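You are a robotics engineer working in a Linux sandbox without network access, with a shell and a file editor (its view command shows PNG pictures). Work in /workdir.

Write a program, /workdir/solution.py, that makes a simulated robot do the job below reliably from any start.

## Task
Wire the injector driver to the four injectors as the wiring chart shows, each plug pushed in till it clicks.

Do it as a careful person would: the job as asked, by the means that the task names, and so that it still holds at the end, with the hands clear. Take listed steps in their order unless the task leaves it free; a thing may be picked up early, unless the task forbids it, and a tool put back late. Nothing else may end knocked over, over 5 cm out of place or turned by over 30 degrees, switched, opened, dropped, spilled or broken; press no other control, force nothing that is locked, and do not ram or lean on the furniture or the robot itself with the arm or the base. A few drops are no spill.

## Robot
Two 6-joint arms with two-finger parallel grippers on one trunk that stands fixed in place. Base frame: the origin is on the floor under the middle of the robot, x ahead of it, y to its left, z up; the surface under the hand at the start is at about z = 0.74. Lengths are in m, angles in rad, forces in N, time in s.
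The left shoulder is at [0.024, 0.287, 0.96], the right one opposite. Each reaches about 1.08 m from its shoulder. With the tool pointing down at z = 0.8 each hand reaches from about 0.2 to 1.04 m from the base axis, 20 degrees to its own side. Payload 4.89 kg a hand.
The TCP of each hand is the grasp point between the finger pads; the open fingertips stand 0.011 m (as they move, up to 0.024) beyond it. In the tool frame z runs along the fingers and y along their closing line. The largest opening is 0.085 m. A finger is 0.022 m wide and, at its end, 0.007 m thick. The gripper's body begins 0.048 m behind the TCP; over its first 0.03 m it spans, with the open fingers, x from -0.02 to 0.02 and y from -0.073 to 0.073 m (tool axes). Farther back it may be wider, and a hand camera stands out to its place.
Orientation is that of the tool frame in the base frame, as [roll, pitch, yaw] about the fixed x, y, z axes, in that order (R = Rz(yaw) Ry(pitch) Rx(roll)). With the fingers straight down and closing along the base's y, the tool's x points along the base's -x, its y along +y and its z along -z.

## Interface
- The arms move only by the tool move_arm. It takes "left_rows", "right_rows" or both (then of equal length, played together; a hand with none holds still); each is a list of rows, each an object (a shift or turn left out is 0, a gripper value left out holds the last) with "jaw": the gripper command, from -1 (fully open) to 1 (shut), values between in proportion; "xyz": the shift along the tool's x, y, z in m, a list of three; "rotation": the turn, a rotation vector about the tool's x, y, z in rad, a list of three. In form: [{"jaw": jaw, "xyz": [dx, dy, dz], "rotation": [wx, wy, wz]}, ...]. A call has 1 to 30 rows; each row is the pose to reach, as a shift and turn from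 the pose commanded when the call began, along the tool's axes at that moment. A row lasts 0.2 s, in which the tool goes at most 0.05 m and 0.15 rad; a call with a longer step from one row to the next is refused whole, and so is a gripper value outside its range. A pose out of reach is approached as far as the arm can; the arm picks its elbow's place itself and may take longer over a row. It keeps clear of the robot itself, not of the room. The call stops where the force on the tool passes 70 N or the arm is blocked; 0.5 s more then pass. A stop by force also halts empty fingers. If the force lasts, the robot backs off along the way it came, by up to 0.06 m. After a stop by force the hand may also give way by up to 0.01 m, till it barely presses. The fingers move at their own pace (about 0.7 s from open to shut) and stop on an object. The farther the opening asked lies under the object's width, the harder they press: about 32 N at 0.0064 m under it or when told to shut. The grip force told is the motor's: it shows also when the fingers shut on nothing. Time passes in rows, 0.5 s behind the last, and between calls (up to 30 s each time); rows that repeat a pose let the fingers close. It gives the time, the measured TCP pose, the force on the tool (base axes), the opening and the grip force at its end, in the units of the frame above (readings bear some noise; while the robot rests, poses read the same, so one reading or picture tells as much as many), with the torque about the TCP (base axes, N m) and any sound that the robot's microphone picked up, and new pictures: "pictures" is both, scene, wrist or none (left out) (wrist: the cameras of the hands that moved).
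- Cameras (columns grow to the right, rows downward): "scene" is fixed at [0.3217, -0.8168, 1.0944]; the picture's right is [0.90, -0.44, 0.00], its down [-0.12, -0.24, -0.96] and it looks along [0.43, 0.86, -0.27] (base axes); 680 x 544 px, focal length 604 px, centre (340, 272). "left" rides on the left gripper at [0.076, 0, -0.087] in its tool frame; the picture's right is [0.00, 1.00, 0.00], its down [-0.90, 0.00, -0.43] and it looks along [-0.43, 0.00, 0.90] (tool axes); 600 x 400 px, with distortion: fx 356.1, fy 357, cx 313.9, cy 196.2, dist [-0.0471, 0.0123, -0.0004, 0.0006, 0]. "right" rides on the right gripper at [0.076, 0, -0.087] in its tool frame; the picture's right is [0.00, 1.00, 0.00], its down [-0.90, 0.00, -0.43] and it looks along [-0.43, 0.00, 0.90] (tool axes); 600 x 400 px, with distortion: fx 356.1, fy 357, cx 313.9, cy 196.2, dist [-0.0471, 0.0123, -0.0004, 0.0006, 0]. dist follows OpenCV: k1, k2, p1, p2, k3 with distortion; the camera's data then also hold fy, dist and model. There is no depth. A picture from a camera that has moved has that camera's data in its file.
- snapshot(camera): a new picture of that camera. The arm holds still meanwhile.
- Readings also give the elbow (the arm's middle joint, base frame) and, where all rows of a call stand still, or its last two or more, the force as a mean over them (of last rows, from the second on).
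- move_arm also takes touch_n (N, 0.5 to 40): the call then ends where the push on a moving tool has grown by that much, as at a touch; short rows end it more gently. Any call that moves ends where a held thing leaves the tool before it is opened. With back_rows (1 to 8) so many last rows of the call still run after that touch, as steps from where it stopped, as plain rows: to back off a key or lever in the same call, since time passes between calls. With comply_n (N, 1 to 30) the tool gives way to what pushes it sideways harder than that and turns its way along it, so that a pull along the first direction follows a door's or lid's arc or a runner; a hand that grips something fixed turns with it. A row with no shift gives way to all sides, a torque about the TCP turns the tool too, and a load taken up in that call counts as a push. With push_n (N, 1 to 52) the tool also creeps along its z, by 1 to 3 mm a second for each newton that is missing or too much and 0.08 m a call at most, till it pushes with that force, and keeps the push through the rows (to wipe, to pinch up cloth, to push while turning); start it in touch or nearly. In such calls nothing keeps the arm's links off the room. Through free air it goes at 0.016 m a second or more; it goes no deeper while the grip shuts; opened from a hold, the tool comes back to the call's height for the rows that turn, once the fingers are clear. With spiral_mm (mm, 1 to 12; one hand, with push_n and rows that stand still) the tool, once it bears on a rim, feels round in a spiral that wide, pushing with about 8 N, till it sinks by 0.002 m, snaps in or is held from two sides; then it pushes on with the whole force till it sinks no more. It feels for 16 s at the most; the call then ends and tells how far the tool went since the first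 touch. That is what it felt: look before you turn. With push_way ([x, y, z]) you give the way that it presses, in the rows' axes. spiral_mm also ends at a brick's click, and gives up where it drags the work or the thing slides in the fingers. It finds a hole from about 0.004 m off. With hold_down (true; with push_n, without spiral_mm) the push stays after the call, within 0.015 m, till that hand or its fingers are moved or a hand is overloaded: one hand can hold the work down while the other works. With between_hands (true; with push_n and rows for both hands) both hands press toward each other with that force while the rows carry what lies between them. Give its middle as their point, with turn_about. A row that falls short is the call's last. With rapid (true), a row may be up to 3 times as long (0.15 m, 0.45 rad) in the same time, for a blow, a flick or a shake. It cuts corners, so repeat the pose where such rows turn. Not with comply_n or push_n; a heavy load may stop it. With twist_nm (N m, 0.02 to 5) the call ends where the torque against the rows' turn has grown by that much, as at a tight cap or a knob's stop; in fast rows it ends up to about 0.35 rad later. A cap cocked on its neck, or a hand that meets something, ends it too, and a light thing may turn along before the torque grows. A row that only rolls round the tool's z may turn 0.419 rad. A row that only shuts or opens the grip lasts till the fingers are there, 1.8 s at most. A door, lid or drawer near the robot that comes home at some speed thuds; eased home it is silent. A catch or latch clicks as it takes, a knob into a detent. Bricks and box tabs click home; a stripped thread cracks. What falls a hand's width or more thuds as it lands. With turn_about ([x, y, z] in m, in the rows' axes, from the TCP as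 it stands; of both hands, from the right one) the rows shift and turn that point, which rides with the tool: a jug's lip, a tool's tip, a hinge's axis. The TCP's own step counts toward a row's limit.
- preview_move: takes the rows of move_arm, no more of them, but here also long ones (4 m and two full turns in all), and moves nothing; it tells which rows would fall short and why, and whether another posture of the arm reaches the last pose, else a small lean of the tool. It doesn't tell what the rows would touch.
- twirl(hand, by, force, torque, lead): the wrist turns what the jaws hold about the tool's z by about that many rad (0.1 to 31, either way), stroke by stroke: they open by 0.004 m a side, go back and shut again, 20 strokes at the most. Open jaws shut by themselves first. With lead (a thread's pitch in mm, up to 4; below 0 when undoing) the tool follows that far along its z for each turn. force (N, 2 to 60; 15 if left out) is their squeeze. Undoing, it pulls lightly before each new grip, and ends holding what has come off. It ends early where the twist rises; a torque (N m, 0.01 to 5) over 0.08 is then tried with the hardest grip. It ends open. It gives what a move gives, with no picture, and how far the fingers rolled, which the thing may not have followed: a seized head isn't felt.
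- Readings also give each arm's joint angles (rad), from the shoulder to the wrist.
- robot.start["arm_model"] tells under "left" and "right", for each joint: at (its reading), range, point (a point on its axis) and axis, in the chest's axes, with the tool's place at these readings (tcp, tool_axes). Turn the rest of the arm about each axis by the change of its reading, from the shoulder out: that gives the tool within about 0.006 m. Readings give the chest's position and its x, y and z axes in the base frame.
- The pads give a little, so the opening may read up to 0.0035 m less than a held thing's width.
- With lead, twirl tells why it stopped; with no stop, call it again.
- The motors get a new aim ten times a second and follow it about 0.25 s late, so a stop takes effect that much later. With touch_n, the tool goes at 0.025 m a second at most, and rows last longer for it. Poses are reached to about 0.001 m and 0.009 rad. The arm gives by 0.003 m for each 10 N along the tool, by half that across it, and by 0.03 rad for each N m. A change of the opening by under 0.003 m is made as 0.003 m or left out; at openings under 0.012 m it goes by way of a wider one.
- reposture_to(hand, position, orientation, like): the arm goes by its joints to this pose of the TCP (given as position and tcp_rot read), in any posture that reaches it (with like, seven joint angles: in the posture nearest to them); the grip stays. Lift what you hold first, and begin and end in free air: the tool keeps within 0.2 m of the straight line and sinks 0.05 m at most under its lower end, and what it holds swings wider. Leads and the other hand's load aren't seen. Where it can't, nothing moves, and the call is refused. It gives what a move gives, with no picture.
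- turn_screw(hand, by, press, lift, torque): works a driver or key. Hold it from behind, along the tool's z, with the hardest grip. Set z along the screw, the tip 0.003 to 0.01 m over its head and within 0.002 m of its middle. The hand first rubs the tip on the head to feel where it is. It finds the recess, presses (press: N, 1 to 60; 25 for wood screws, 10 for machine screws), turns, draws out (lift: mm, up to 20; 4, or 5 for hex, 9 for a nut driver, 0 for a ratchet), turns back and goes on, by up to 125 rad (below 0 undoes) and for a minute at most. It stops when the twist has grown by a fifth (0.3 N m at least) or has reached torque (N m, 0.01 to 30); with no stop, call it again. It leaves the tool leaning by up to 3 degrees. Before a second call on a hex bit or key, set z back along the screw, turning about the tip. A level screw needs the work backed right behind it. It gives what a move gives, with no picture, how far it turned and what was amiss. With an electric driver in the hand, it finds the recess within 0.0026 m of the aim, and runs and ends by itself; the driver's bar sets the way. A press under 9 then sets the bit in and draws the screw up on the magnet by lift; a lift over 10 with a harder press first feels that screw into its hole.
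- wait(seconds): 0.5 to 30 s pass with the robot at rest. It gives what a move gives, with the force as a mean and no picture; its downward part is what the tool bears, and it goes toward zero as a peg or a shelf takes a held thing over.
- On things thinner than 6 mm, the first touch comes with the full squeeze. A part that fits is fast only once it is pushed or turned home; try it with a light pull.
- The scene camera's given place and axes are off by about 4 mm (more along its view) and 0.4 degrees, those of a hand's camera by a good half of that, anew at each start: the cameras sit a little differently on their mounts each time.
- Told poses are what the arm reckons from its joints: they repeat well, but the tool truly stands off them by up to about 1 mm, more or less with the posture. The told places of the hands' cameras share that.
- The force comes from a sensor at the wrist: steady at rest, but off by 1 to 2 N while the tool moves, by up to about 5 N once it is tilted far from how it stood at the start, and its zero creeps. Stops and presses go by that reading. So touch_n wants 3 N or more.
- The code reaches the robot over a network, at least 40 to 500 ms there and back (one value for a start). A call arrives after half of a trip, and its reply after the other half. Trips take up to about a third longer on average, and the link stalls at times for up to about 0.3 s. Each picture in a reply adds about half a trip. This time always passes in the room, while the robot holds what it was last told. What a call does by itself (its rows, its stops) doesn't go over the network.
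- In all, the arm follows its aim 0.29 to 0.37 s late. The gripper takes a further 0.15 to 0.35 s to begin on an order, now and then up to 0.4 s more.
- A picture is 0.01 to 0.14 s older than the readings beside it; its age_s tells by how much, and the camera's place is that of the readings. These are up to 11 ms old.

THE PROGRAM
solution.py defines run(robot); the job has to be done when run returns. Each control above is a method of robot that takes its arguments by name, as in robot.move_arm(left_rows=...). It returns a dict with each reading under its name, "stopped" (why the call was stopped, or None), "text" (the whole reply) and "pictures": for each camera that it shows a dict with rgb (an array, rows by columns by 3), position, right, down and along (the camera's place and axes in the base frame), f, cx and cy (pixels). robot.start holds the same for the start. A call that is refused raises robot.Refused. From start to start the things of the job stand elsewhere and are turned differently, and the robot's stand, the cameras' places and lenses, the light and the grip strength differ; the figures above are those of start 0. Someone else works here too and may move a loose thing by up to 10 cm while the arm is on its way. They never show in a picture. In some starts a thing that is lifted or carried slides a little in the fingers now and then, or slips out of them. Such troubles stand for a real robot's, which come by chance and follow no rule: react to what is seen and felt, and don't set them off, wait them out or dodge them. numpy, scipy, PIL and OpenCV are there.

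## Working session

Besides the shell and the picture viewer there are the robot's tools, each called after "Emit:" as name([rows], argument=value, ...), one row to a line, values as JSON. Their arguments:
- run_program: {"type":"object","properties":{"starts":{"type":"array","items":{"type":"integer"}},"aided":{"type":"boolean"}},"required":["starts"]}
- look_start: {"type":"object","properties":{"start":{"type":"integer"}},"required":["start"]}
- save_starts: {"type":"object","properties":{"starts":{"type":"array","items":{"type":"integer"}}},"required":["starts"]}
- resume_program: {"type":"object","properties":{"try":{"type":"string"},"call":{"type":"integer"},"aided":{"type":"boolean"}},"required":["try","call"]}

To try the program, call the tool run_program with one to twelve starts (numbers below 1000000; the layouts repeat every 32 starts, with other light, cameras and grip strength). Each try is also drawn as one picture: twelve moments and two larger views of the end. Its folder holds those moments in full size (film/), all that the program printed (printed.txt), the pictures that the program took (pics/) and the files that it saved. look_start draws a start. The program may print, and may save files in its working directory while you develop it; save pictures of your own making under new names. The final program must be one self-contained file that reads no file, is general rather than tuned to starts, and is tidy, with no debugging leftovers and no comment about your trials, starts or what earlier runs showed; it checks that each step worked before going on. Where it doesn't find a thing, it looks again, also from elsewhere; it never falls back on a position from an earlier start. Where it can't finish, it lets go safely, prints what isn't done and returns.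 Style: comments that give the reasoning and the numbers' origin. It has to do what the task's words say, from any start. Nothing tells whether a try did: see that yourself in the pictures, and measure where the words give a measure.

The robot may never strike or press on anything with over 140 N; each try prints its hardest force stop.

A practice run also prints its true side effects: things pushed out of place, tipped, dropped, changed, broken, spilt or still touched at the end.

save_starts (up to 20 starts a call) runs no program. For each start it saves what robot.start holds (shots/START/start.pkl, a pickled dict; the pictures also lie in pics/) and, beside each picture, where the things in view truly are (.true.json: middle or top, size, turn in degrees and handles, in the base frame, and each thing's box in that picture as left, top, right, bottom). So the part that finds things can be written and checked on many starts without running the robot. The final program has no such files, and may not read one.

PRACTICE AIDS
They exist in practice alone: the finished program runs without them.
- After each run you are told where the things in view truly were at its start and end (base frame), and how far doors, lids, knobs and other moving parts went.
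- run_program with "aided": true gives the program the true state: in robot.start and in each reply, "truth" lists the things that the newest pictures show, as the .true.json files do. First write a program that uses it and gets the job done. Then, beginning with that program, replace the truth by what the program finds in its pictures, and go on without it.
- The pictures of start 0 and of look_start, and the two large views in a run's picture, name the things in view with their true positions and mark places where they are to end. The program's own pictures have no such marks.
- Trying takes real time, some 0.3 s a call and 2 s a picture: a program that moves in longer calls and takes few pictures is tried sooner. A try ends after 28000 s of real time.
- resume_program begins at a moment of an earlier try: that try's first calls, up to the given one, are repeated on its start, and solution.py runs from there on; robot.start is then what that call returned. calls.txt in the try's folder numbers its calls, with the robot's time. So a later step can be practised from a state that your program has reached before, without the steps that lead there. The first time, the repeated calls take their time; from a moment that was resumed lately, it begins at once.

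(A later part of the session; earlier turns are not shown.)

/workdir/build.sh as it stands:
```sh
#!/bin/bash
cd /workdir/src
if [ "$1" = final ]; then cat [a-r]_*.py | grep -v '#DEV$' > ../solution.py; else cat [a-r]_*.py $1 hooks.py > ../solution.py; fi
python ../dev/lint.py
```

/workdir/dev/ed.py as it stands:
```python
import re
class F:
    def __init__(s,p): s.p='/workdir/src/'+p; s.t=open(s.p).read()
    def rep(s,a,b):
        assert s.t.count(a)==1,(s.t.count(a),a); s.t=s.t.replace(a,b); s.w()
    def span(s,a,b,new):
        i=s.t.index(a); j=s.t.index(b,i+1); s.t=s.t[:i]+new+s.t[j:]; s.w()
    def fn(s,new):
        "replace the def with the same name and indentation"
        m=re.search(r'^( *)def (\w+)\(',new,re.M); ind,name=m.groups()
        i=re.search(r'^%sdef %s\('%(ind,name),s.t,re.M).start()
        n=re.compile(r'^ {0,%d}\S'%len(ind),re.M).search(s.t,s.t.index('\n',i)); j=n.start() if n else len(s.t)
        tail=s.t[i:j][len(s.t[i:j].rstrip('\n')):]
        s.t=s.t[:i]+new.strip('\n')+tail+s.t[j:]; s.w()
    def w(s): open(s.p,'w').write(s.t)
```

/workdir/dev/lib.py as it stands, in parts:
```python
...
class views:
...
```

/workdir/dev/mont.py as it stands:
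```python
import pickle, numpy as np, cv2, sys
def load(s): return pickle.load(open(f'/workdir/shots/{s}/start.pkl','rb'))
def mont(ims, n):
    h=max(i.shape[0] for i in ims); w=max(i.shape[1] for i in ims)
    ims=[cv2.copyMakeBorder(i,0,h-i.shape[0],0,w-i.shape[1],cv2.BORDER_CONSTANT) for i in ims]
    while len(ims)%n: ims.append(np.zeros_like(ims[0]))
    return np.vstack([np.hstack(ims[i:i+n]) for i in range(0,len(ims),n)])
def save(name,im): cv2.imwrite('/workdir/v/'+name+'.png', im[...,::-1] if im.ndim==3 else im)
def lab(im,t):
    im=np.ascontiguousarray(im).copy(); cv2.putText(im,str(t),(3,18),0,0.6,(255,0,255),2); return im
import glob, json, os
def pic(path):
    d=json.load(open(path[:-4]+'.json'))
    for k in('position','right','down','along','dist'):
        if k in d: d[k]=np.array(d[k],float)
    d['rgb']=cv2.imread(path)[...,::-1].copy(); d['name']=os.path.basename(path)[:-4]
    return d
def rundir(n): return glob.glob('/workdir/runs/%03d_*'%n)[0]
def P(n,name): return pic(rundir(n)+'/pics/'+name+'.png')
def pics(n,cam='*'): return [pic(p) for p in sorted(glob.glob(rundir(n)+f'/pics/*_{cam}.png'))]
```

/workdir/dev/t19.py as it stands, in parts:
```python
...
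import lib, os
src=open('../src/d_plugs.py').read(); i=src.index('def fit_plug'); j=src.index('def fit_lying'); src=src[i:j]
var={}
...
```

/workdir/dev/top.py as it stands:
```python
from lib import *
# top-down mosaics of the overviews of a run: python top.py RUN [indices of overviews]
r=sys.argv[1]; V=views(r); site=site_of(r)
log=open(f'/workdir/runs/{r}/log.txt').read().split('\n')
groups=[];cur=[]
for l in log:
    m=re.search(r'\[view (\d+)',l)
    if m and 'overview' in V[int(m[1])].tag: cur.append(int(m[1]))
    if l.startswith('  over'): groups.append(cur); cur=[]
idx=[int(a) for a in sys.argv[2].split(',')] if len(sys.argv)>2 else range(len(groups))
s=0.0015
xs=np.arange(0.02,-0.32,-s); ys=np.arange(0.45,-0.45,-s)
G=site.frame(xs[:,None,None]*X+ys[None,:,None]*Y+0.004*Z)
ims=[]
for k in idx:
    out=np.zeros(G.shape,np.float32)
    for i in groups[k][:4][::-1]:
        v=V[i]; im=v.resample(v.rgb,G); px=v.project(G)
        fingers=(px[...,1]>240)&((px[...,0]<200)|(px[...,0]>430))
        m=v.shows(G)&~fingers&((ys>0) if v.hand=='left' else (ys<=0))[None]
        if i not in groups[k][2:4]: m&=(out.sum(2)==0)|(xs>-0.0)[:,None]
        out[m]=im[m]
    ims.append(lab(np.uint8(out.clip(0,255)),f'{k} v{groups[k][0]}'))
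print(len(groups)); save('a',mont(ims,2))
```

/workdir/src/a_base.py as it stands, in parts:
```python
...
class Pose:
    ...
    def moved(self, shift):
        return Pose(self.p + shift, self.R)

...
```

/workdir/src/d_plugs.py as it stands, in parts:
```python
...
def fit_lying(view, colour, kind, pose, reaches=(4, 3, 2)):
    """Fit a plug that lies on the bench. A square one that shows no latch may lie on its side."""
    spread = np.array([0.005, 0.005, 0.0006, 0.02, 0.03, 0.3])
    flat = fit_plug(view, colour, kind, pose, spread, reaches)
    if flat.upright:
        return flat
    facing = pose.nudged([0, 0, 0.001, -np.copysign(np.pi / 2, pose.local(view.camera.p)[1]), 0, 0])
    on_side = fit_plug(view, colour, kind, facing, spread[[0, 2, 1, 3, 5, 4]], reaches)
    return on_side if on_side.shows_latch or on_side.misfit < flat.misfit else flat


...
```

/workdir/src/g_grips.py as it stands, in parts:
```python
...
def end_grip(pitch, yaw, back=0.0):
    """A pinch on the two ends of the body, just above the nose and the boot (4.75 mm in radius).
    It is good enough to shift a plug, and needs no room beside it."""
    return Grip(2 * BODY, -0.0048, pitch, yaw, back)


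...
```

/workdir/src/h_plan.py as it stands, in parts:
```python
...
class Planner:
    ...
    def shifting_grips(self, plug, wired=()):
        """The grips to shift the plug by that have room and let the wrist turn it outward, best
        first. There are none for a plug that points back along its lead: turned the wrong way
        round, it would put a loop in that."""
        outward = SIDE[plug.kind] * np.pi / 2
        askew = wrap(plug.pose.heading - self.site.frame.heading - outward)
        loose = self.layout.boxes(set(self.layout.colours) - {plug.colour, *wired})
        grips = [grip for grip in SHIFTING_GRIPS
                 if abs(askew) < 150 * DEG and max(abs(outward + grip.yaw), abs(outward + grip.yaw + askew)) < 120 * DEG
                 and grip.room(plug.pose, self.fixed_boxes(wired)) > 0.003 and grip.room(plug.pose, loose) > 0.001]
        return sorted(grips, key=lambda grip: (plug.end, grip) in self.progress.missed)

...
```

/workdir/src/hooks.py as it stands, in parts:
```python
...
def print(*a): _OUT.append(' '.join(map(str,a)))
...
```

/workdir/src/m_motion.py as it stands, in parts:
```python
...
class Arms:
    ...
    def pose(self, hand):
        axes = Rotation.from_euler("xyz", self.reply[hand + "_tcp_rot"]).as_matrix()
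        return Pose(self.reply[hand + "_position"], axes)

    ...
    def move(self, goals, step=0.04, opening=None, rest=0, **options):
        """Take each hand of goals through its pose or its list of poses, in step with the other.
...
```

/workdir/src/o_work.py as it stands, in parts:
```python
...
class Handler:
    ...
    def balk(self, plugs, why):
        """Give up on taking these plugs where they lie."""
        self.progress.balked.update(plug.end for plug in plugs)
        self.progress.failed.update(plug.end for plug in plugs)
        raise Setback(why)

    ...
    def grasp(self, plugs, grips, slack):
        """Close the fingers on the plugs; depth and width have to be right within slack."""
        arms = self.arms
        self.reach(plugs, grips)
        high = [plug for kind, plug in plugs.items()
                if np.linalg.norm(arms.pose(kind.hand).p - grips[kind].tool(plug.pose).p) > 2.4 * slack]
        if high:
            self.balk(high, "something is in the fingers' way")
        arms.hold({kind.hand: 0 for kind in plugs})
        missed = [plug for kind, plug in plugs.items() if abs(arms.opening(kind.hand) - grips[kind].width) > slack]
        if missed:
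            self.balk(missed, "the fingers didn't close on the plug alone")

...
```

```bash
cd /workdir; awk '/#268 /,/#280 /' runs/027_start136/log.txt | cut -c1-330; echo ...; awk '/#296 /,/#303 /' runs/027_start136/log.txt | cut -c1-260; echo ...; awk '/#320 /,/#328 /' runs/027_start136/log.txt | cut -c1-330; grep -c 'over {' runs/027_start136/log.txt; cd dev; python top.py 027_start136 5,6,7,8,9,10,11,12
```

```text
  #268 [view 59 right look_from]
  #269 [view 60 left look_from]
  over {'br': 6, 'bg': 4}
  lies yellow square [-219. -305.] -90 q0.94 True round [-219.  212.] 89 q0.97 True
  lies blue square [-152. -306.] -59 q0.97 True round [-172.  180.] 116 q1.00 True
  order ('blue', 'yellow') 4.17 1
drag blue round yaw -90 pitch 10 back 0 [-172.  180.] to [-180.  200.]
  #270 t392 make_way | r [721.9 -409.1 1013.7] e[1.0 0.5 -0.3] a4 F[-0.3 0.1 0.0] w84.8
  #272 t395 reach | l [679.1 103.5 837.1] e[0.2 0.0 0.8] a1 F[-0.2 -0.4 -0.4] w34.0
  #273 [view 61 left reach]
  hover blue round 0.95 [ 0.2  0.9  0.8 -7.4  5.3 20.7] True
  crowd 0.00
  #274 t398 settle | l [684.4 105.5 803.6] e[0.8 -0.3 1.1] a3 F[-0.8 -0.5 -0.1] w34.0
  #275 t400 settle | l [683.6 106.4 802.6] e[0.0 0.6 0.1] a3 F[-0.9 -0.6 0.2] w34.0
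  #276 t402 reach | l [687.9 107.5 777.7] e[0.5 -0.3 -0.2] a3 F[-1.4 -0.8 0.2] w34.0
  #277 t403 grasp | l [687.5 107.0 779.5] e[0.1 -0.8 1.6] a6 F[-1.6 -0.6 2.2] w0.0 !! stopped in row 1 (left hand): the force on the tool passed its limit at 70 N (the readings are from after the stop); the commanded pose is now the mea
Once more with the blue lead: the fingers didn't close on the plug alone.
  #278 t405 clear_empty_hands | r [721.9 -408.8 1013.6] e[1.0 0.8 -0.4] a4 F[-0.2 -0.2 0.1] w84.8 | l [687.6 107.0 779.6] e[0.1 0.0 0.1] a0 F[-0.9 -0.3 0.2] w28.0
  #279 t408 withdraw | r [741.9 -408.1 1013.6] e[1.0 1.5 -0.4] a4 F[0.3 -0.2 -0.3] w84.8 | l [740.1 270.6 1014.8] e[-0.5 0.2 0.8] a5 F[-1.2 -0.3 0.7] w28.0
  #282 t412 look_from | r [848.9 -209.7 988.3] e[0.6 0.9 -0.6] a4 F[-0.7 -0.3 0.8] w84.8 | l [848.1 80.4 906.9] e[0.1 -0.1 0.9] a2 F[-1.2 0.2 0.2] w84.8
  #283 [view 62 right look_from]
  #284 [view 63 left look_from]
  seated red round 0.95 [ 0.9 -0.  -0.4]
  seated red square 0.96 [ 1.3  0.2 -0. ]
  seated green square 0.95 [ 1.  -0.2 -0. ]
  seated green round 0.93 [ 0.4  0.  -0.2]
  #287 t416 look_from | r [808.7 -248.9 1003.1] e[0.8 0.7 -1.2] a3 F[0.2 -0.4 -0.2] w84.8 | l [807.6 111.1 1005.6] e[-0.2 0.7 1.3] a8 F[-0.6 -0.9 -0.3] w84.8
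  #288 [view 64 right look_from]
  #289 [view 65 left look_from]
  #292 t420 look_from | r [689.0 -248.5 1003.8] e[1.1 1.1 -0.5] a6 F[0.0 0.3 -0.7] w84.8 | l [687.5 110.3 1004.7] e[-0.3 -0.1 0.4] a6 F[-1.3 -0.5 0.5] w84.8
  #293 [view 66 right look_from]
  #294 [view 67 left look_from]
  over {'br': 6, 'bg': 4}
  lies yellow square [-220. -305.] -89 q0.94 True round [-219.  212.] 89 q0.99 True
  lies blue square [-153. -306.] -60 q1.00 True round [-171.  183.] 114 q1.00 True
  order ('blue', 'yellow') 4.57 1
drag blue round yaw -90 pitch 18 back 0 [-171.  183.] to [-180.  200.]
  #295 t424 make_way | r [721.6 -408.8 1013.9] e[0.7 0.8 -0.1] a6 F[-0.3 -0.6 -0.1] w84.8
  #297 t427 reach | l [669.7 102.0 833.9] e[0.5 0.3 0.6] a6 F[-0.4 -0.8 -0.4] w34.0
  #298 [view 68 left reach]
  hover blue round 0.93 [ 0.   0.7  0.9  4.3 12.5 42.4] True
  crowd 0.00
  #299 t430 settle | l [679.2 105.3 800.7] e[0.5 -0.1 -0.1] a4 F[-0.6 -0.8 0.2] w34.0
  #300 t432 reach | l [685.7 108.9 777.5] e[0.2 -0.0 0.5] a4 F[-1.2 -0.6 0.5] w34.0
  #301 t433 grasp | l [685.7 108.8 777.9] e[0.2 -0.1 0.9] a4 F[-1.0 -1.0 1.3] w0.0 !! stopped in row 1 (left hand): the held thing left the tool; the commanded pose is now the measured one
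Once more with the blue lead: the fingers didn't close on the plug alone.
  #302 t436 clear_empty_hands | r [721.7 -408.6 1013.7] e[0.8 1.0 -0.3] a5 F[-0.0 -0.4 0.0] w84.8 | l [685.8 108.8 777.7] e[0.1 0.0 -0.2] a0 F[-1.5 -1.2 0.2] w28.0
  #303 t438 withdraw | r [742.1 -408.6 1013.2] e[1.2 1.0 -0.8] a3 F[-0.1 -0.5 -0.1] w84.8 | l [740.3 270.6 1015.0] e[-0.3 0.2 1.0] a6 F[-0.4 -0.2 0.0] w28.0
  #306 t442 look_from | r [849.3 -209.5 988.2] e[1.0 1.1 -0.7] a8 F[-0.5 -0.7 0.2] w84.8 | l [847.8 80.1 906.0] e[-0.2 -0.4 0.0] a1 F[-0.7 0.0 -0.2] w85.2
  #307 [view 69 right look_from]
  #308 [view 70 left look_from]
  seated green round 0.94 [ 0.6  0.  -0.2]
  seated red square 0.88 [ 0.8  0.2 -0.1]
  seated green square 0.96 [ 0.8  0.3 -0.2]
  seated red round 0.93 [ 1.2  0.2 -0.3]
  #311 t446 look_from | r [809.2 -248.5 1003.5] e[1.3 1.1 -0.8] a6 F[-0.1 -0.4 -0.7] w84.8 | l [807.2 110.2 1004.7] e[-0.6 -0.2 0.4] a2 F[-1.1 -0.2 -0.1] w85.2
  #312 [view 71 right look_from]
  #313 [view 72 left look_from]
  #316 t450 look_from | r [689.0 -248.3 1004.0] e[1.1 1.3 -0.3] a6 F[-0.3 -0.6 -0.5] w84.8 | l [687.1 110.0 1004.2] e[-0.7 -0.4 -0.1] a4 F[-0.7 -0.5 1.0] w85.2
  #317 [view 73 right look_from]
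  #318 [view 74 left look_from]
  over {'br': 6, 'bg': 4}
  lies yellow square [-220. -305.] -89 q0.98 True round [-219.  212.] 89 q0.97 True
  lies blue square [-154. -308.] -67 q0.98 True round [-168.  189.] 109 q1.00 True
  order ('blue', 'yellow') 4.57 1
drag blue round yaw -90 pitch 0 back 0 [-168.  189.] to [-180.  200.]
  #319 t453 make_way | r [722.5 -408.7 1013.9] e[1.6 0.9 -0.1] a11 F[-0.5 -0.3 -0.6] w84.8
  #321 t456 reach | l [696.5 119.2 838.1] e[-0.1 -0.4 0.4] a4 F[-0.5 -0.3 0.1] w34.0
  #322 [view 75 left reach]
  hover blue round 0.95 [-0.1  0.6  0.8 -2.7 13.  11.9] True
  crowd 0.00
  #323 t459 settle | l [695.6 118.9 803.8] e[-0.4 -0.4 0.5] a6 F[-0.6 -0.7 -0.3] w34.0
  #324 t461 reach | l [695.6 119.4 778.0] e[-0.4 0.1 -0.3] a6 F[-0.3 -0.4 0.0] w34.0
  #325 t463 grasp | l [696.1 119.2 779.7] e[0.1 -0.1 1.4] a5 F[-0.3 -0.5 2.6] w0.0
Once more with the blue lead: the fingers didn't close on the plug alone.
  #326 t465 clear_empty_hands | r [722.5 -408.3 1013.8] e[1.6 1.3 -0.2] a8 F[-0.1 -0.6 -0.1] w84.8 | l [696.2 119.4 780.2] e[0.2 0.1 1.9] a6 F[-1.3 -0.2 5.2] w19.2 !! stopped in row 1 (left hand): the force on the tool passed its limit at 70 N (the readings are from after the stop); the commanded pose is now the mea
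  #327 t468 withdraw | r [741.0 -410.1 1014.0] e[0.1 -0.5 -0.0] a3 F[-0.2 -0.7 0.2] w84.8 | l [740.8 270.5 1013.7] e[0.2 0.1 -0.3] a4 F[0.1 0.2 0.2] w0.8
  #330 t471 look_from | r [847.9 -210.0 989.4] e[-0.4 0.6 0.5] a4 F[-0.2 -0.9 -0.1] w84.8 | l [848.7 80.4 905.6] e[0.7 -0.1 -0.4] a2 F[-0.5 0.2 0.0] w84.8
  #331 [view 76 right look_from]
  #332 [view 77 left look_from]
  seated red round 0.94 [ 1.2 -0.4 -0.4]
  seated red square 0.95 [ 0.8  0.2 -0.1]
  seated green square 0.96 [ 0.7  0.3 -0.2]
  seated green round 0.94 [ 0.8 -0.3 -0.2]
  #335 t475 look_from | r [807.1 -248.7 1004.8] e[-0.8 0.9 0.5] a3 F[0.2 -0.4 -0.5] w84.8 | l [808.4 110.8 1004.9] e[0.6 0.4 0.6] a6 F[-0.5 0.6 0.5] w84.8
  #336 [view 78 right look_from]
  #337 [view 79 left look_from]
  #340 t480 look_from | r [687.3 -249.1 1004.9] e[-0.6 0.5 0.6] a3 F[-0.5 -0.6 -0.3] w84.8 | l [688.5 109.9 1004.2] e[0.7 -0.5 -0.1] a2 F[-0.4 -1.0 0.5] w84.8
  #341 [view 80 right look_from]
  #342 [view 81 left look_from]
  over {'br': 6, 'bg': 4}
  lies yellow square [-219. -305.] -89 q0.94 True round [-218.  212.] 90 q0.97 True
  lies blue square [-154. -310.] -72 q0.96 True round [-169.  191.] 111 q1.00 True
  order ('blue', 'yellow') 4.58 1
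drag blue round yaw 0 pitch 0 back 26 [-169.  191.] to [-170.  215.]
  #343 t483 make_way | r [721.1 -409.4 1014.1] e[0.2 0.2 0.1] a3 F[-0.6 -0.2 -0.4] w84.8
  #345 t488 reach | l [706.1 96.7 826.2] e[0.9 -0.2 -0.1] a4 F[-1.0 -0.6 -0.2] w16.8
  #346 [view 82 left reach]
  hover blue round 0.74 [  0.5   0.6   0.5   3.    3.9 -18.7] True
  crowd 0.00
  #347 t491 settle | l [704.8 96.6 791.8] e[0.8 -0.3 0.1] a4 F[-0.5 -0.0 0.0] w16.8
  #348 t493 reach | l [705.2 96.7 768.2] e[1.2 -0.2 1.5] a4 F[-1.1 0.2 4.0] w16.8
  #349 t495 grasp | l [706.4 97.2 768.4] e[2.4 0.3 1.7] a10 F[0.9 0.8 5.0] w9.2
  #350 t498 shift | l [696.1 119.3 790.5] e[1.2 -0.1 0.3] a2 F[-0.8 -0.2 -0.1] w9.2
  #351 t500 shift | l [696.0 119.2 769.2] e[1.1 -0.2 0.0] a4 F[-1.0 -0.5 0.5] w9.2
  #352 t502 shift | l [695.9 119.2 769.1] e[1.0 -0.2 -0.1] a4 F[-0.9 -0.5 0.5] w17.6
  #353 t506 withdraw | l [740.9 270.8 1014.5] e[0.3 0.4 0.5] a6 F[-0.7 -0.7 0.2] w17.6
  #356 t510 look_from | r [848.1 -209.6 989.2] e[-0.2 1.0 0.3] a6 F[-0.4 -0.7 0.6] w84.8 | l [848.6 80.1 905.2] e[0.6 -0.4 -0.8] a4 F[-0.5 -0.1 0.2] w85.2
  #357 [view 83 right look_from]
  #358 [view 84 left look_from]
  seated green round 0.94 [ 0.1 -0.1 -0.3]
  seated red square 0.95 [ 0.8  0.1 -0.1]
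  seated green square 0.93 [ 0.9  0.2 -0.2]
  seated red round 0.92 [ 0.4 -0.5 -0.5]
  #361 t514 look_from | r [807.5 -249.1 1004.5] e[-0.4 0.5 0.2] a6 F[-0.5 -0.8 -0.5] w84.8 | l [808.2 110.8 1004.5] e[0.4 0.4 0.2] a5 F[-0.1 -0.4 -0.2] w85.2
  #362 [view 85 right look_from]
  #363 [view 86 left look_from]
  #366 t518 look_from | r [687.5 -249.4 1004.4] e[-0.4 0.2 0.1] a7 F[0.4 -0.8 -0.5] w84.8 | l [688.1 109.8 1004.6] e[0.3 -0.6 0.3] a5 F[-1.0 -0.5 0.3] w85.2
  #367 [view 87 right look_from]
  #368 [view 88 left look_from]
  over {'br': 6, 'bg': 4}
  lies yellow square [-220. -305.] -90 q0.96 True round [-219.  212.] 90 q0.99 True
  lies blue square [-157. -299.] -93 q0.95 True round [-176.  211.] 98 q1.00 True
  order ('blue', 'yellow') 4.5 0
  #371 t525 reach | r [708.7 -356.2 827.1] e[-0.1 0.2 0.2] a5 F[0.1 -0.8 -0.2] w25.6 | l [692.4 129.1 826.9] e[1.5 0.0 -0.0] a1 F[-1.0 -0.3 -0.4] w24.0
  #372 [view 89 right reach]
  hover blue square 0.96 [ 0.3 -2.2  1.  -2.   3.2  2.6] True
  crowd 0.00
  #373 [view 90 left reach]
  hover blue round 0.85 [-0.3  0.4  0.7  1.  19.3  6.5] True
  crowd 0.00
  #374 t528 settle | r [706.6 -359.8 793.1] e[0.3 1.0 0.0] a4 F[-0.3 -0.8 -0.1] w25.6 | l [691.1 132.7 792.9] e[1.1 -0.2 0.0] a2 F[-1.2 -0.2 0.4] w24.0
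  #375 t530 settle | r [705.9 -360.7 793.1] e[-0.4 0.1 0.0] a4 F[-0.8 -0.6 0.0] w25.6 | l [690.4 133.6 793.1] e[0.4 0.7 0.2] a2 F[-1.2 -0.5 0.4] w24.0
  #376 t532 reach | r [706.2 -363.5 767.9] e[0.1 0.4 -0.4] a4 F[-0.9 -0.4 0.3] w25.6
  #377 t534 reach | l [689.5 135.6 768.3] e[-0.0 -0.4 0.3] a2 F[-0.8 -0.3 -0.3] w24.0
  #378 t536 grasp | r [706.2 -363.4 767.9] e[0.1 0.5 -0.4] a4 F[-0.7 -0.8 0.1] w18.0 | l [689.5 135.6 768.3] e[-0.0 -0.4 0.3] a2 F[-0.5 -0.6 -0.2] w16.4
  #379 t537 bring | r [706.1 -360.3 798.1] e[0.0 0.1 0.2] a2 F[-0.7 -0.9 -0.7] w18.0 | l [690.1 132.6 798.9] e[0.5 -0.0 0.6] a0 F[-1.2 -0.6 0.0] w16.4
  #380 t540 bring | r [705.7 -360.6 828.9] e[0.2 0.1 -0.0] a4 F[-0.8 -0.7 -0.5] w18.0 | l [689.0 133.6 830.0] e[0.1 0.8 0.4] a6 F[-0.8 0.0 -0.2] w16.4
  #381 t544 bring | r [635.6 -316.2 828.6] e[-0.6 0.3 -0.3] a5 F[0.0 -0.1 -0.4] w18.0 | l [636.3 177.1 829.2] e[0.3 -0.2 -0.4] a6 F[-1.2 -1.8 0.3] w16.4
  #382 t549 bring | r [635.9 -314.6 923.4] e[-0.3 1.9 -5.5] a5 F[1.0 3.5 -0.6] w18.0 | l [636.3 176.1 924.7] e[0.3 -1.2 -4.9] a6 F[0.1 -3.9 -0.7] w16.4 !! stopped in row 4 (right hand): the force on the tool changed by as much as was asked; the commanded pose now lies on the row's line, as far along as t
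snag
  #383 t551 bring | r [724.8 -268.2 928.1] e[-0.2 -1.8 -0.8] a6 F[-1.1 -1.0 0.4] w18.0 | l [724.3 128.4 929.4] e[-0.5 1.1 -0.2] a5 F[-1.5 0.2 0.2] w16.4
  #384 t555 bring | r [779.2 -183.6 928.6] e[-0.1 0.0 -0.3] a7 F[-0.5 -0.8 0.0] w18.0 | l [779.6 156.1 909.3] e[0.4 -0.3 -0.3] a5 F[-0.6 -0.6 -0.6] w16.4
  #385 t556 bring | r [786.4 -183.5 926.5] e[-0.2 -0.0 -0.4] a7 F[-1.1 -0.8 0.0] w18.0
  #386 t558 bring | r [824.6 -183.7 886.9] e[-0.0 -0.2 0.0] a7 F[-0.5 -0.4 0.3] w18.0
  #387 [view 91 right line_up]
  slide blue square 0.81 [  0.6  -0.1  -1.5   6.1 -15.2  -7.7]
  held blue square 0.8 [ -0.1  -0.2  -0.7   6.2  -6.9 -10.1] True was [-3.4, -0.0, 18.5] grip 34.8
  socket blue square 0.98 [-0.  -0.  -0.3]
  #388 t561 settle | r [832.2 -183.3 887.1] e[-0.7 0.1 -0.4] a6 F[-0.6 -0.8 0.2] w18.0
  #389 t563 bring | r [838.5 -183.2 887.9] e[-1.4 0.2 0.4] a9 F[-5.9 -1.7 2.4] w18.0
  #390 t564 bring | r [840.6 -183.4 888.2] e[-1.3 -0.0 0.7] a10 F[-6.3 -1.5 1.9] w18.0
  #391 t566 bring | r [841.4 -183.5 888.2] e[-2.5 -0.1 0.7] a12 F[-9.0 -2.1 3.0] w18.0
  #392 t568 bring | r [842.4 -183.3 887.9] e[-3.5 0.1 0.4] a13 F[-13.2 -2.4 2.9] w18.0
  #393 t569 bring | r [845.7 -183.2 888.0] e[-2.2 0.2 0.5] a12 F[-10.9 -2.6 2.8] w18.0 !! heard: snap
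  in [-1.4  0.2  0.5 -0.5 12.2  1. ] 10 heard: snap
  #394 t571 bring | r [846.7 -183.0 888.1] e[-3.2 0.4 0.6] a14 F[-11.2 -2.6 2.0] w18.0
  on -0.4
  #395 t573 bring | r [846.5 -183.1 887.8] e[0.4 0.3 0.3] a5 F[-1.6 -1.3 2.4] w18.0
  tug 0.3 -1.0
  #396 t574 bring | r [846.4 -183.1 887.8] e[0.9 0.3 0.3] a3 F[3.7 -0.5 0.4] w18.0
  tug 0.9 4.3
  #397 t577 insert | r [846.4 -183.1 887.8] e[0.9 0.3 0.3] a2 F[-0.8 -0.9 0.7] w30.0
  #398 t580 withdraw | r [741.9 -409.9 1014.9] e[1.0 -0.3 0.9] a4 F[-0.2 -0.3 0.3] w30.0
  #399 t582 bring | l [785.8 7.9 844.0] e[-0.6 -0.5 -0.6] a2 F[-0.1 0.2 -0.5] w16.4
  #400 t585 bring | l [823.6 8.3 804.4] e[-0.8 -0.1 -0.2] a2 F[-0.3 0.0 -0.2] w16.4
  #401 [view 92 left line_up]
  slide blue round 0.7 [-1.  -0.1  0.5  0.   8.9  0.1]
  held blue round 0.71 [-0.6 -0.1  0.2 -0.1  4.3  0.2] False was [-3.3, -0.0, 19.1] grip 34.4
  socket blue round 0.97 [ 0.   0.1 -0.5]
  #402 t587 settle | l [832.3 8.2 803.9] e[-0.6 -0.4 -0.3] a6 F[-0.3 -0.4 -0.4] w16.4
  #403 t589 bring | l [836.0 8.2 803.7] e[-3.9 -0.4 -0.5] a19 F[-11.5 2.2 0.0] w16.4
  #404 t591 bring | l [836.1 8.1 803.8] e[-5.8 -0.5 -0.4] a20 F[-16.4 3.1 2.1] w16.4
  in [-11.2  -0.5  -0.5   3.5  19.4   0.1] 16 
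  #405 t593 bring | l [824.0 8.1 804.0] e[-0.9 -0.5 -0.2] a7 F[-0.5 -0.1 -0.2] w16.4
  #406 [view 93 left line_up]
  slide blue round 0.7 [-0.9 -0.1  0.4 -0.1  7.6  0.6]
  held blue round 0.7 [-0.6 -0.1  0.1 -0.1  4.1  0.8] False was [-3.3, -0.0, 19.1] grip 34.4
  socket blue round 0.97 [-0.  -0.2 -0.4]
  #407 t595 settle | l [832.0 7.8 805.7] e[-0.9 -0.5 -0.1] a7 F[-0.1 -0.4 0.1] w16.4
  #408 t597 settle | l [832.9 8.0 805.2] e[-0.0 -0.3 -0.6] a4 F[-0.6 0.3 0.0] w16.4
  #409 t599 bring | l [838.6 8.1 805.0] e[-1.3 -0.2 -0.8] a5 F[-5.4 1.9 0.1] w16.4
  #410 t600 bring | l [840.4 8.6 805.2] e[-1.5 0.3 -0.6] a3 F[-6.2 1.8 0.4] w16.4
  #411 t602 bring | l [841.3 8.4 805.2] e[-2.6 0.1 -0.6] a6 F[-9.5 2.4 0.9] w16.4
  #412 t603 bring | l [842.2 8.5 805.3] e[-3.7 0.2 -0.5] a8 F[-12.9 3.2 1.1] w16.4
  #413 t605 bring | l [845.1 8.3 805.1] e[-2.8 -0.0 -0.7] a5 F[-12.6 3.0 1.6] w16.4 !! heard: snap
  in [-1.9  0.  -0.7  1.5  4.3 -0.7] 12 heard: snap
  #414 t607 bring | l [846.7 8.2 805.2] e[-3.2 -0.1 -0.6] a7 F[-12.0 2.1 2.4] w16.4
  on -0.3
  #415 t608 bring | l [846.6 8.3 805.0] e[0.3 -0.0 -0.8] a2 F[-1.5 -0.5 -0.3] w16.4
  tug 0.3 -0.9
  #416 t610 bring | l [846.5 8.3 804.9] e[0.8 -0.0 -0.9] a3 F[1.2 1.2 -0.5] w16.4
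  tug 0.9 1.8
  #417 t612 bring | l [846.5 8.3 804.9] e[1.4 -0.0 -0.9] a7 F[4.2 -0.6 -1.2] w16.4
  tug 1.5 4.7
  #418 t614 insert | l [846.5 8.4 804.9] e[1.4 0.1 -0.9] a7 F[-0.6 -0.4 -0.1] w28.0
  #419 t617 withdraw | l [740.5 270.6 1014.2] e[-0.1 0.2 0.2] a7 F[-0.6 0.7 -0.2] w28.0
  #422 t620 look_from | r [848.7 -209.8 989.1] e[0.4 0.8 0.2] a6 F[-0.2 -0.7 0.1] w85.2 | l [847.7 79.7 905.7] e[-0.3 -0.8 -0.3] a2 F[-1.1 0.0 -0.1] w85.2
  #423 [view 94 right look_from]
  #424 [view 95 left look_from]
  seated green square 0.93 [ 0.7  0.8 -0.2]
  seated blue square 0.9 [ 0.5  0.7 -0.2]
  seated blue round 0.95 [0.5 0.2 0.1]
  seated green round 0.93 [ 0.4 -0.9 -0.1]
  seated red square 0.95 [ 0.7  0.6 -0.2]
  seated red round 0.93 [ 0.9 -0.3 -0.4]
  #427 t625 look_from | r [808.4 -249.3 1004.5] e[0.5 0.3 0.2] a2 F[-0.1 -0.4 -0.1] w85.2 | l [807.4 109.9 1004.7] e[-0.4 -0.5 0.4] a5 F[-0.9 0.4 -0.2] w85.2
  #428 [view 96 right look_from]
  #429 [view 97 left look_from]
  #432 t629 look_from | r [689.1 -249.9 1004.6] e[1.2 -0.3 0.3] a4 F[0.2 -0.4 -0.2] w85.2 | l [687.2 111.0 1003.9] e[-0.6 0.6 -0.4] a5 F[-0.4 -0.2 -0.1] w85.2
  #433 [view 98 right look_from]
  #434 [view 99 left look_from]
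  over {}
  lies yellow square [-219. -305.] -90 q0.96 True round [-219.  212.] 90 q0.98 True
  order ('yellow',) 0.0 0
  #437 t635 reach | r [647.2 -362.4 827.6] e[1.2 -0.3 0.9] a5 F[-0.3 -0.8 -0.5] w26.4 | l [646.1 130.0 826.2] e[0.1 0.1 -0.6] a0 F[-1.3 -0.7 0.1] w24.4
  #438 [view 100 right reach]
  hover yellow square 0.95 [ 0.6 -3.  -0.6  1.3 -3.7 -1.2] True
  crowd 0.00
  #439 [view 101 left reach]
  hover yellow round 0.94 [ 0.6  0.4 -0.5 -2.3 35.1 -1.1] True
  crowd 0.00
  #440 t638 settle | r [643.8 -367.5 792.3] e[0.7 -0.6 0.8] a6 F[-0.5 -0.9 0.1] w26.4 | l [645.7 135.2 790.8] e[0.1 0.5 -0.8] a1 F[-0.2 -0.2 0.4] w24.4
  #441 t640 reach | r [642.8 -370.8 767.4] e[-0.2 -0.8 0.7] a6 F[-0.6 -1.0 -0.2] w26.4
  #442 t642 reach | l [645.4 138.0 766.0] e[-0.2 0.2 -0.8] a1 F[-0.6 -0.5 -0.3] w24.4
  #443 t645 grasp | r [642.8 -370.7 767.5] e[-0.2 -0.7 0.8] a6 F[-0.4 -1.0 -0.0] w18.0 | l [645.4 137.9 766.1] e[-0.2 0.1 -0.7] a1 F[-0.4 -0.2 -0.2] w16.0
  #444 t646 bring | r [643.6 -368.4 798.5] e[0.8 -0.7 1.0] a0 F[-0.7 -0.5 -1.3] w18.0 | l [645.4 134.8 795.6] e[0.0 -0.1 -0.5] a0 F[-1.2 -0.4 -0.3] w16.0
  #445 t648 bring | r [643.7 -364.4 831.1] e[0.9 -0.4 1.0] a8 F[-0.4 -0.6 -1.0] w18.0 | l [645.1 130.9 828.1] e[-0.2 -0.4 -0.5] a4 F[-0.2 -0.5 -0.3] w16.0
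  #446 t652 bring | r [600.2 -318.5 831.1] e[-0.0 -0.9 1.0] a3 F[-0.3 -0.8 -0.1] w18.0 | l [600.5 178.0 828.0] e[0.5 0.3 -0.6] a2 F[-0.8 -0.4 -1.0] w16.0
  #447 t657 bring | r [600.7 -318.4 930.9] e[0.5 -0.8 0.8] a3 F[-0.9 -0.6 -0.4] w18.0 | l [600.0 178.2 928.1] e[-0.0 0.5 -0.5] a1 F[-0.1 -0.6 -0.3] w16.0
  #448 t660 bring | r [780.7 -237.6 930.5] e[0.2 0.0 0.4] a4 F[-0.8 -0.9 0.4] w18.0 | l [779.4 102.0 907.9] e[-0.3 -0.4 -0.7] a3 F[0.1 0.1 0.1] w16.0
  #449 t662 bring | r [788.2 -237.0 928.1] e[0.5 0.5 0.1] a4 F[-0.2 -0.9 0.1] w18.0
  #450 t664 bring | r [825.8 -237.7 887.9] e[0.1 -0.2 -0.1] a4 F[-0.5 -0.8 0.2] w18.0
  #451 [view 102 right line_up]
  slide yellow square 0.8 [  0.3  -0.1  -0.6   3.  -18.6  -7.1]
  held yellow square 0.78 [ -0.1  -0.1  -0.2   3.5 -14.5  -8.9] True was [-2.2, 0.0, 19.5] grip 34.5
  socket yellow square 0.98 [-0.  -0.1 -0.8]
  #452 t666 settle | r [834.2 -237.9 888.3] e[0.2 -0.4 0.3] a3 F[-0.5 -0.5 -0.0] w18.0
  #453 t668 bring | r [840.4 -237.7 888.1] e[-0.6 -0.2 0.1] a4 F[-3.4 -0.8 0.4] w18.0
  #454 t670 bring | r [841.6 -237.5 887.9] e[-1.4 0.0 -0.1] a6 F[-6.2 -1.2 1.2] w18.0
  #455 t672 bring | r [843.3 -237.4 888.2] e[-1.7 0.1 0.2] a9 F[-9.4 -1.6 0.9] w18.0
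  #456 t673 bring | r [844.2 -237.3 888.2] e[-2.8 0.2 0.2] a10 F[-12.8 -2.1 1.2] w18.0
  #457 t675 bring | r [845.1 -237.2 888.2] e[-3.9 0.3 0.2] a14 F[-16.3 -2.6 2.2] w18.0
  #458 t676 bring | r [848.5 -237.3 887.9] e[-2.5 0.2 -0.1] a9 F[-10.1 -1.3 1.4] w18.0 !! heard: snap
  in [ 0.3  0.3 -0.1  1.7  8.7  2.8] 10 heard: snap
  #459 t678 bring | r [848.7 -237.3 888.0] e[-4.3 0.2 0.0] a14 F[-17.0 -1.2 2.6] w18.0
  on 0.4
  #460 t680 bring | r [848.4 -237.3 887.8] e[0.3 0.2 -0.2] a3 F[-1.5 -0.7 0.0] w18.0
  tug 0.3 -0.9
  #461 t681 bring | r [848.4 -237.4 887.8] e[0.9 0.1 -0.2] a3 F[-1.0 -1.0 -0.0] w18.0
  tug 0.9 -0.5
  #462 t683 bring | r [848.4 -237.4 887.7] e[1.5 0.1 -0.3] a5 F[3.5 -0.4 -0.7] w18.0
  tug 1.5 4.1
  #463 t686 insert | r [848.4 -237.4 887.7] e[1.5 0.1 -0.3] a5 F[-0.7 -0.7 0.5] w30.0
  #464 t688 withdraw | r [742.0 -410.0 1014.5] e[1.1 -0.4 0.5] a6 F[-0.5 -0.8 -0.3] w30.0
  #465 t690 bring | l [786.4 104.2 843.1] e[-0.3 -0.2 -0.6] a3 F[-0.1 -0.4 0.1] w15.6
  #466 t692 bring | l [824.5 104.0 803.6] e[-0.2 -0.4 -0.1] a3 F[-0.3 -0.2 0.5] w15.6
  #467 [view 103 left line_up]
  slide yellow round 0.72 [  0.1  -0.1  -0.   -1.1 -14.4  -4.3]
  held yellow round 0.72 [  0.   -0.1  -0.   -1.2 -14.1  -4.6] False was [-2.9, -0.0, 18.1] grip 34.4
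  socket yellow round 0.96 [ 0.  -0.1 -0.3]
  #468 t695 settle | l [832.4 104.4 803.7] e[-0.5 -0.1 0.1] a5 F[-0.4 -0.6 0.2] w15.6
  #469 t697 bring | l [839.0 104.3 803.5] e[-0.9 -0.2 -0.1] a3 F[-3.1 0.7 1.0] w15.6
  #470 t698 bring | l [840.2 104.5 803.4] e[-1.7 0.0 -0.2] a4 F[-6.0 0.4 2.1] w15.6
  #471 t700 bring | l [842.1 104.1 803.4] e[-1.8 -0.4 -0.2] a4 F[-7.2 0.8 1.9] w15.6
  #472 t701 bring | l [843.2 104.1 803.5] e[-2.7 -0.4 -0.1] a6 F[-10.6 1.9 1.7] w15.6
  #473 t703 bring | l [843.8 104.3 803.5] e[-4.1 -0.2 -0.1] a9 F[-14.0 2.3 2.5] w15.6
  #474 t704 bring | l [846.9 104.0 803.4] e[-3.0 -0.5 -0.2] a6 F[-10.0 0.8 1.4] w15.6 !! heard: snap
  in [-0.1 -0.5 -0.2  0.4  5.1 -2.8] 10 heard: snap
  #475 t706 bring | l [848.1 104.1 803.4] e[-3.8 -0.4 -0.2] a8 F[-14.1 2.4 2.0] w15.6
  on 1.1
  #476 t708 bring | l [847.9 104.1 803.2] e[0.2 -0.4 -0.4] a3 F[-1.5 0.3 -0.4] w15.6
  tug 0.3 -1.1
  #477 t710 bring | l [847.9 104.1 803.2] e[0.8 -0.4 -0.4] a3 F[-1.1 0.2 -0.4] w15.6
  tug 0.9 -0.7
  #478 t711 bring | l [847.8 104.2 803.1] e[1.3 -0.3 -0.5] a7 F[3.8 -0.4 -1.0] w15.6
  tug 1.5 4.2
  #479 t714 insert | l [847.8 104.1 803.2] e[1.3 -0.4 -0.4] a7 F[-0.8 0.1 0.0] w27.6
  #480 t716 withdraw | l [740.1 270.5 1014.1] e[-0.5 0.1 0.1] a7 F[-1.0 -0.7 0.2] w27.6
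  #483 t720 look_from | r [849.1 -209.9 988.7] e[0.8 0.7 -0.2] a6 F[-0.2 -1.0 0.2] w85.2 | l [847.7 79.7 906.2] e[-0.3 -0.8 0.2] a6 F[-0.1 0.2 0.6] w85.2
  #484 [view 104 right look_from]
  #485 [view 105 left look_from]
  seated red round 0.93 [ 0.6 -0.5 -0.4]
  seated green square 0.94 [ 0.6  0.3 -0.3]
  seated red square 0.91 [ 0.6  0.  -0.2]
  seated yellow square 0.86 [ 0.7  0.1 -0.3]
  seated yellow round 0.94 [ 0.5 -0.2 -0.3]
  seated blue square 0.89 [ 0.4  0.2 -0.1]
  seated blue round 0.93 [0.1 0.3 0. ]
  seated green round 0.93 [ 0.1 -0.9 -0.2]
  #486 t723 clear_empty_hands | r [849.2 -210.1 988.8] e[0.9 0.5 -0.1] a6 F[-0.5 -1.0 0.3] w85.2 | l [847.7 79.9 906.4] e[-0.3 -0.6 0.4] a5 F[0.1 0.3 0.6] w85.2
  #487 t727 withdraw | r [742.7 -409.5 1014.4] e[1.8 0.1 0.4] a6 F[-0.2 -0.4 -0.1] w85.2 | l [740.8 270.5 1013.8] e[0.2 0.1 -0.2] a5 F[-0.7 0.0 0.8] w85.2
All eight plugs have clicked and are home.
...
...
12Traceback (most recent call last):
  File "/workdir/dev/top.py", line 17, in <module>
    for i in groups[k][:4][::-1]:
             ~~~~~~^^^
IndexError: list index out of range
```

View /workdir/v/a.png

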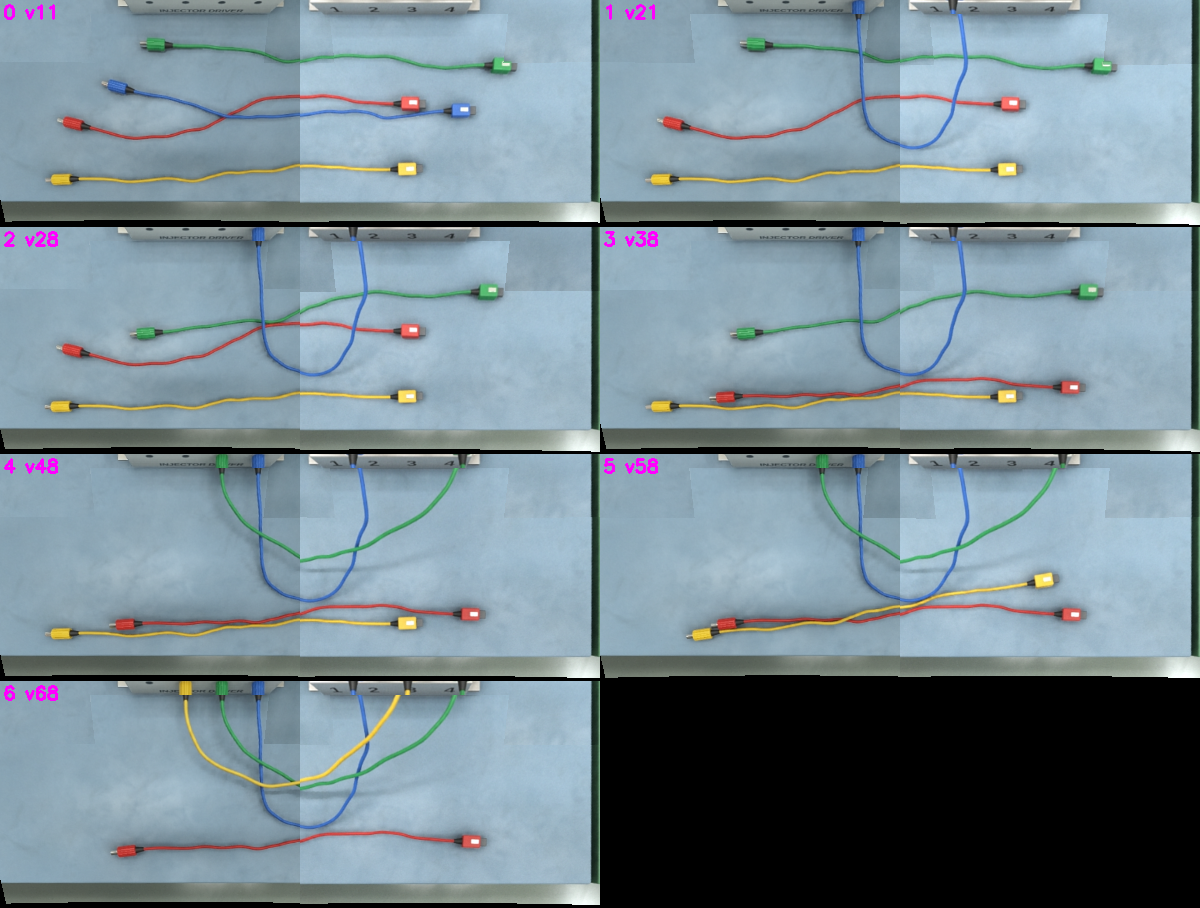

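```bash
cd /workdir/dev; python - <<'EOF'
from lib import *
import collections
D=collections.defaultdict(list)
for f in glob.glob('/workdir/runs/02[0-7]_*/log.txt'):
    for m in re.finditer(r'hover (\w+) (\w+) (\S+) \[(.*?)\] True',open(f).read()):
        v=np.array(m[4].split(),float)
        if float(m[3])>.6: D[m[1],m[2]].append(v)
for k in sorted(D): a=np.array(D[k]); print(k,len(a),'dz %.2f +- %.2f  [%.1f %.1f]'%(a[:,2].mean(),a[:,2].std(),a[:,2].min(),a[:,2].max()))
# vertical force and lift after closing, by grip type
for kind in('round','square'):
  R=[]
  for f in glob.glob('/workdir/runs/02[0-7]_*/log.txt'):
    L=open(f).read().split('\n')
    for i,l in enumerate(L):
        if re.match(r'drag \w+ %s yaw -?90 pitch (10|18|0) '%kind,l):
            blk=L[i+1:i+12]; g=[k for k,x in enumerate(blk) if ' grasp |' in x]; h=[x for x in blk if 'hover' in x]
            if g and h:
                def P(x): return [np.array(re.search(p,x)[1].split(),float) for p in(r'\| \w \[(.*?)\]',r' e\[(.*?)\]',r' F\[(.*?)\]',r' w(\S+)')]
                a,b=P(blk[g[0]-1]),P(blk[g[0]]); dz=float(re.search(r'\[(.*?)\]',h[0])[1].split()[2])
                R.append((dz,a[0][2],b[0][2]-a[0][2],b[2][2]-a[2][2],b[3][0]))
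  R=np.array(sorted(R,key=lambda r:r[1])); print(kind,len(R))
  for c in np.array_split(R,6): print('  dz %.1f z %.1f rise %.2f dF %.1f maxF %.1f w %.1f minw %.1f'%(*c.mean(0)[:4],c[:,3].max(),np.median(c[:,4]),c[:,4].min()))
V=views('027_start136'); save('a',mont([cv2.resize(V[i].raw[90:290,200:430],None,fx=2,fy=2) for i in(61,68,82)],3))
EOF
```

```text
('blue', 'round') 78 dz 0.64 +- 0.21  [0.0 1.0]
('blue', 'square') 69 dz 0.89 +- 0.20  [0.4 1.4]
('green', 'round') 104 dz 0.30 +- 0.24  [-0.6 1.0]
('green', 'square') 106 dz 0.22 +- 0.24  [-0.5 0.7]
('red', 'round') 71 dz -0.32 +- 0.19  [-0.8 0.0]
('red', 'square') 96 dz -0.60 +- 0.17  [-1.0 -0.2]
('yellow', 'round') 71 dz -0.42 +- 0.17  [-0.9 0.1]
('yellow', 'square') 64 dz -0.48 +- 0.20  [-0.8 0.4]
round 77
  dz -0.4 z 775.5 rise 0.42 dF 0.6 maxF 1.9 w 26.0 minw 25.9
  dz -0.2 z 776.2 rise 0.11 dF 0.1 maxF 0.5 w 26.0 minw 25.9
  dz 0.2 z 776.7 rise 0.01 dF 0.1 maxF 0.5 w 26.0 minw 25.8
  dz 0.3 z 777.1 rise 0.03 dF 0.2 maxF 0.7 w 26.0 minw 25.5
  dz 0.3 z 777.3 rise -0.07 dF 0.2 maxF 1.4 w 26.0 minw 25.5
  dz 0.6 z 777.8 rise 0.40 dF 0.7 maxF 2.6 w 26.0 minw 0.0
square 107
  dz -0.7 z 775.3 rise 0.51 dF 0.9 maxF 1.7 w 26.0 minw 25.9
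  dz -0.3 z 775.9 rise 0.19 dF 0.5 maxF 1.4 w 26.0 minw 25.8
  dz -0.3 z 776.4 rise 0.06 dF 0.2 maxF 1.4 w 26.0 minw 25.8
  dz -0.2 z 776.8 rise 0.08 dF 0.2 maxF 0.6 w 26.0 minw 25.8
  dz 0.2 z 777.3 rise 0.28 dF 0.6 maxF 4.6 w 26.0 minw 0.0
  dz 0.7 z 778.2 rise 0.28 dF 1.1 maxF 3.8 w 26.0 minw 3.6
```

View /workdir/v/a.png

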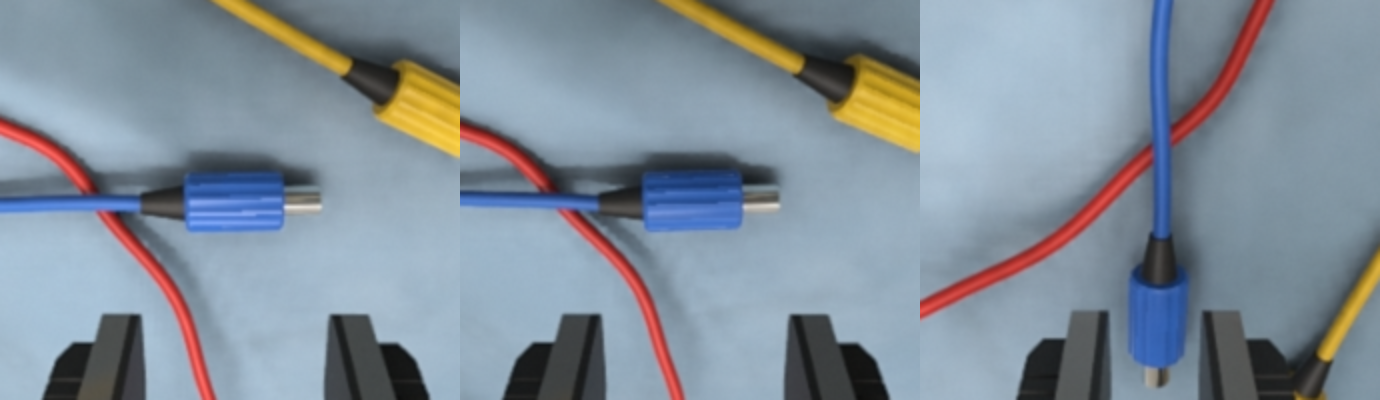

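```bash
cd /workdir/dev; python - <<'EOF'
from ed import F
d=F('d_plugs.py')
d.rep('''    """Fit a plug that lies on the bench. A square one that shows no latch may lie on its side."""
    spread = np.array([0.005, 0.005, 0.0006, 0.02, 0.03, 0.3])''','''    """Fit a plug that lies on the bench, which tells its height better than its size in the
    picture does. A square one that shows no latch may lie on its side."""
    spread = np.array([0.005, 0.005, 0.0002, 0.02, 0.03, 0.3])''')
g=F('g_grips.py')
g.rep('''just above the nose and the boot (4.75 mm in radius).''','''lightly down on the nose and the boot (4.75 mm in radius).''')
g.rep('-0.0048, pitch','-0.0044, pitch')
h=F('h_plan.py')
h.rep('''        return sorted(grips, key=lambda grip: (plug.end, grip) in self.progress.missed)''',
'''        missed = [grip for end, grip in self.progress.missed if end == plug.end]
        return sorted(grips, key=lambda grip: (sum(grip.width == other.width for other in missed), grip in missed))''')
w=F('o_work.py')
w.rep('''        if missed:
            self.balk(missed''','''        for plug in missed:     # fingers that have ridden up on it would jam against the bench as they open
            if plug.end not in self.progress.plugged:
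                arms.move({plug.kind.hand: arms.pose(plug.kind.hand).moved(0.003 * Z)})
        if missed:
            self.balk(missed''')
EOF
cd ..; ./build.sh
```

```text
(no output)
```

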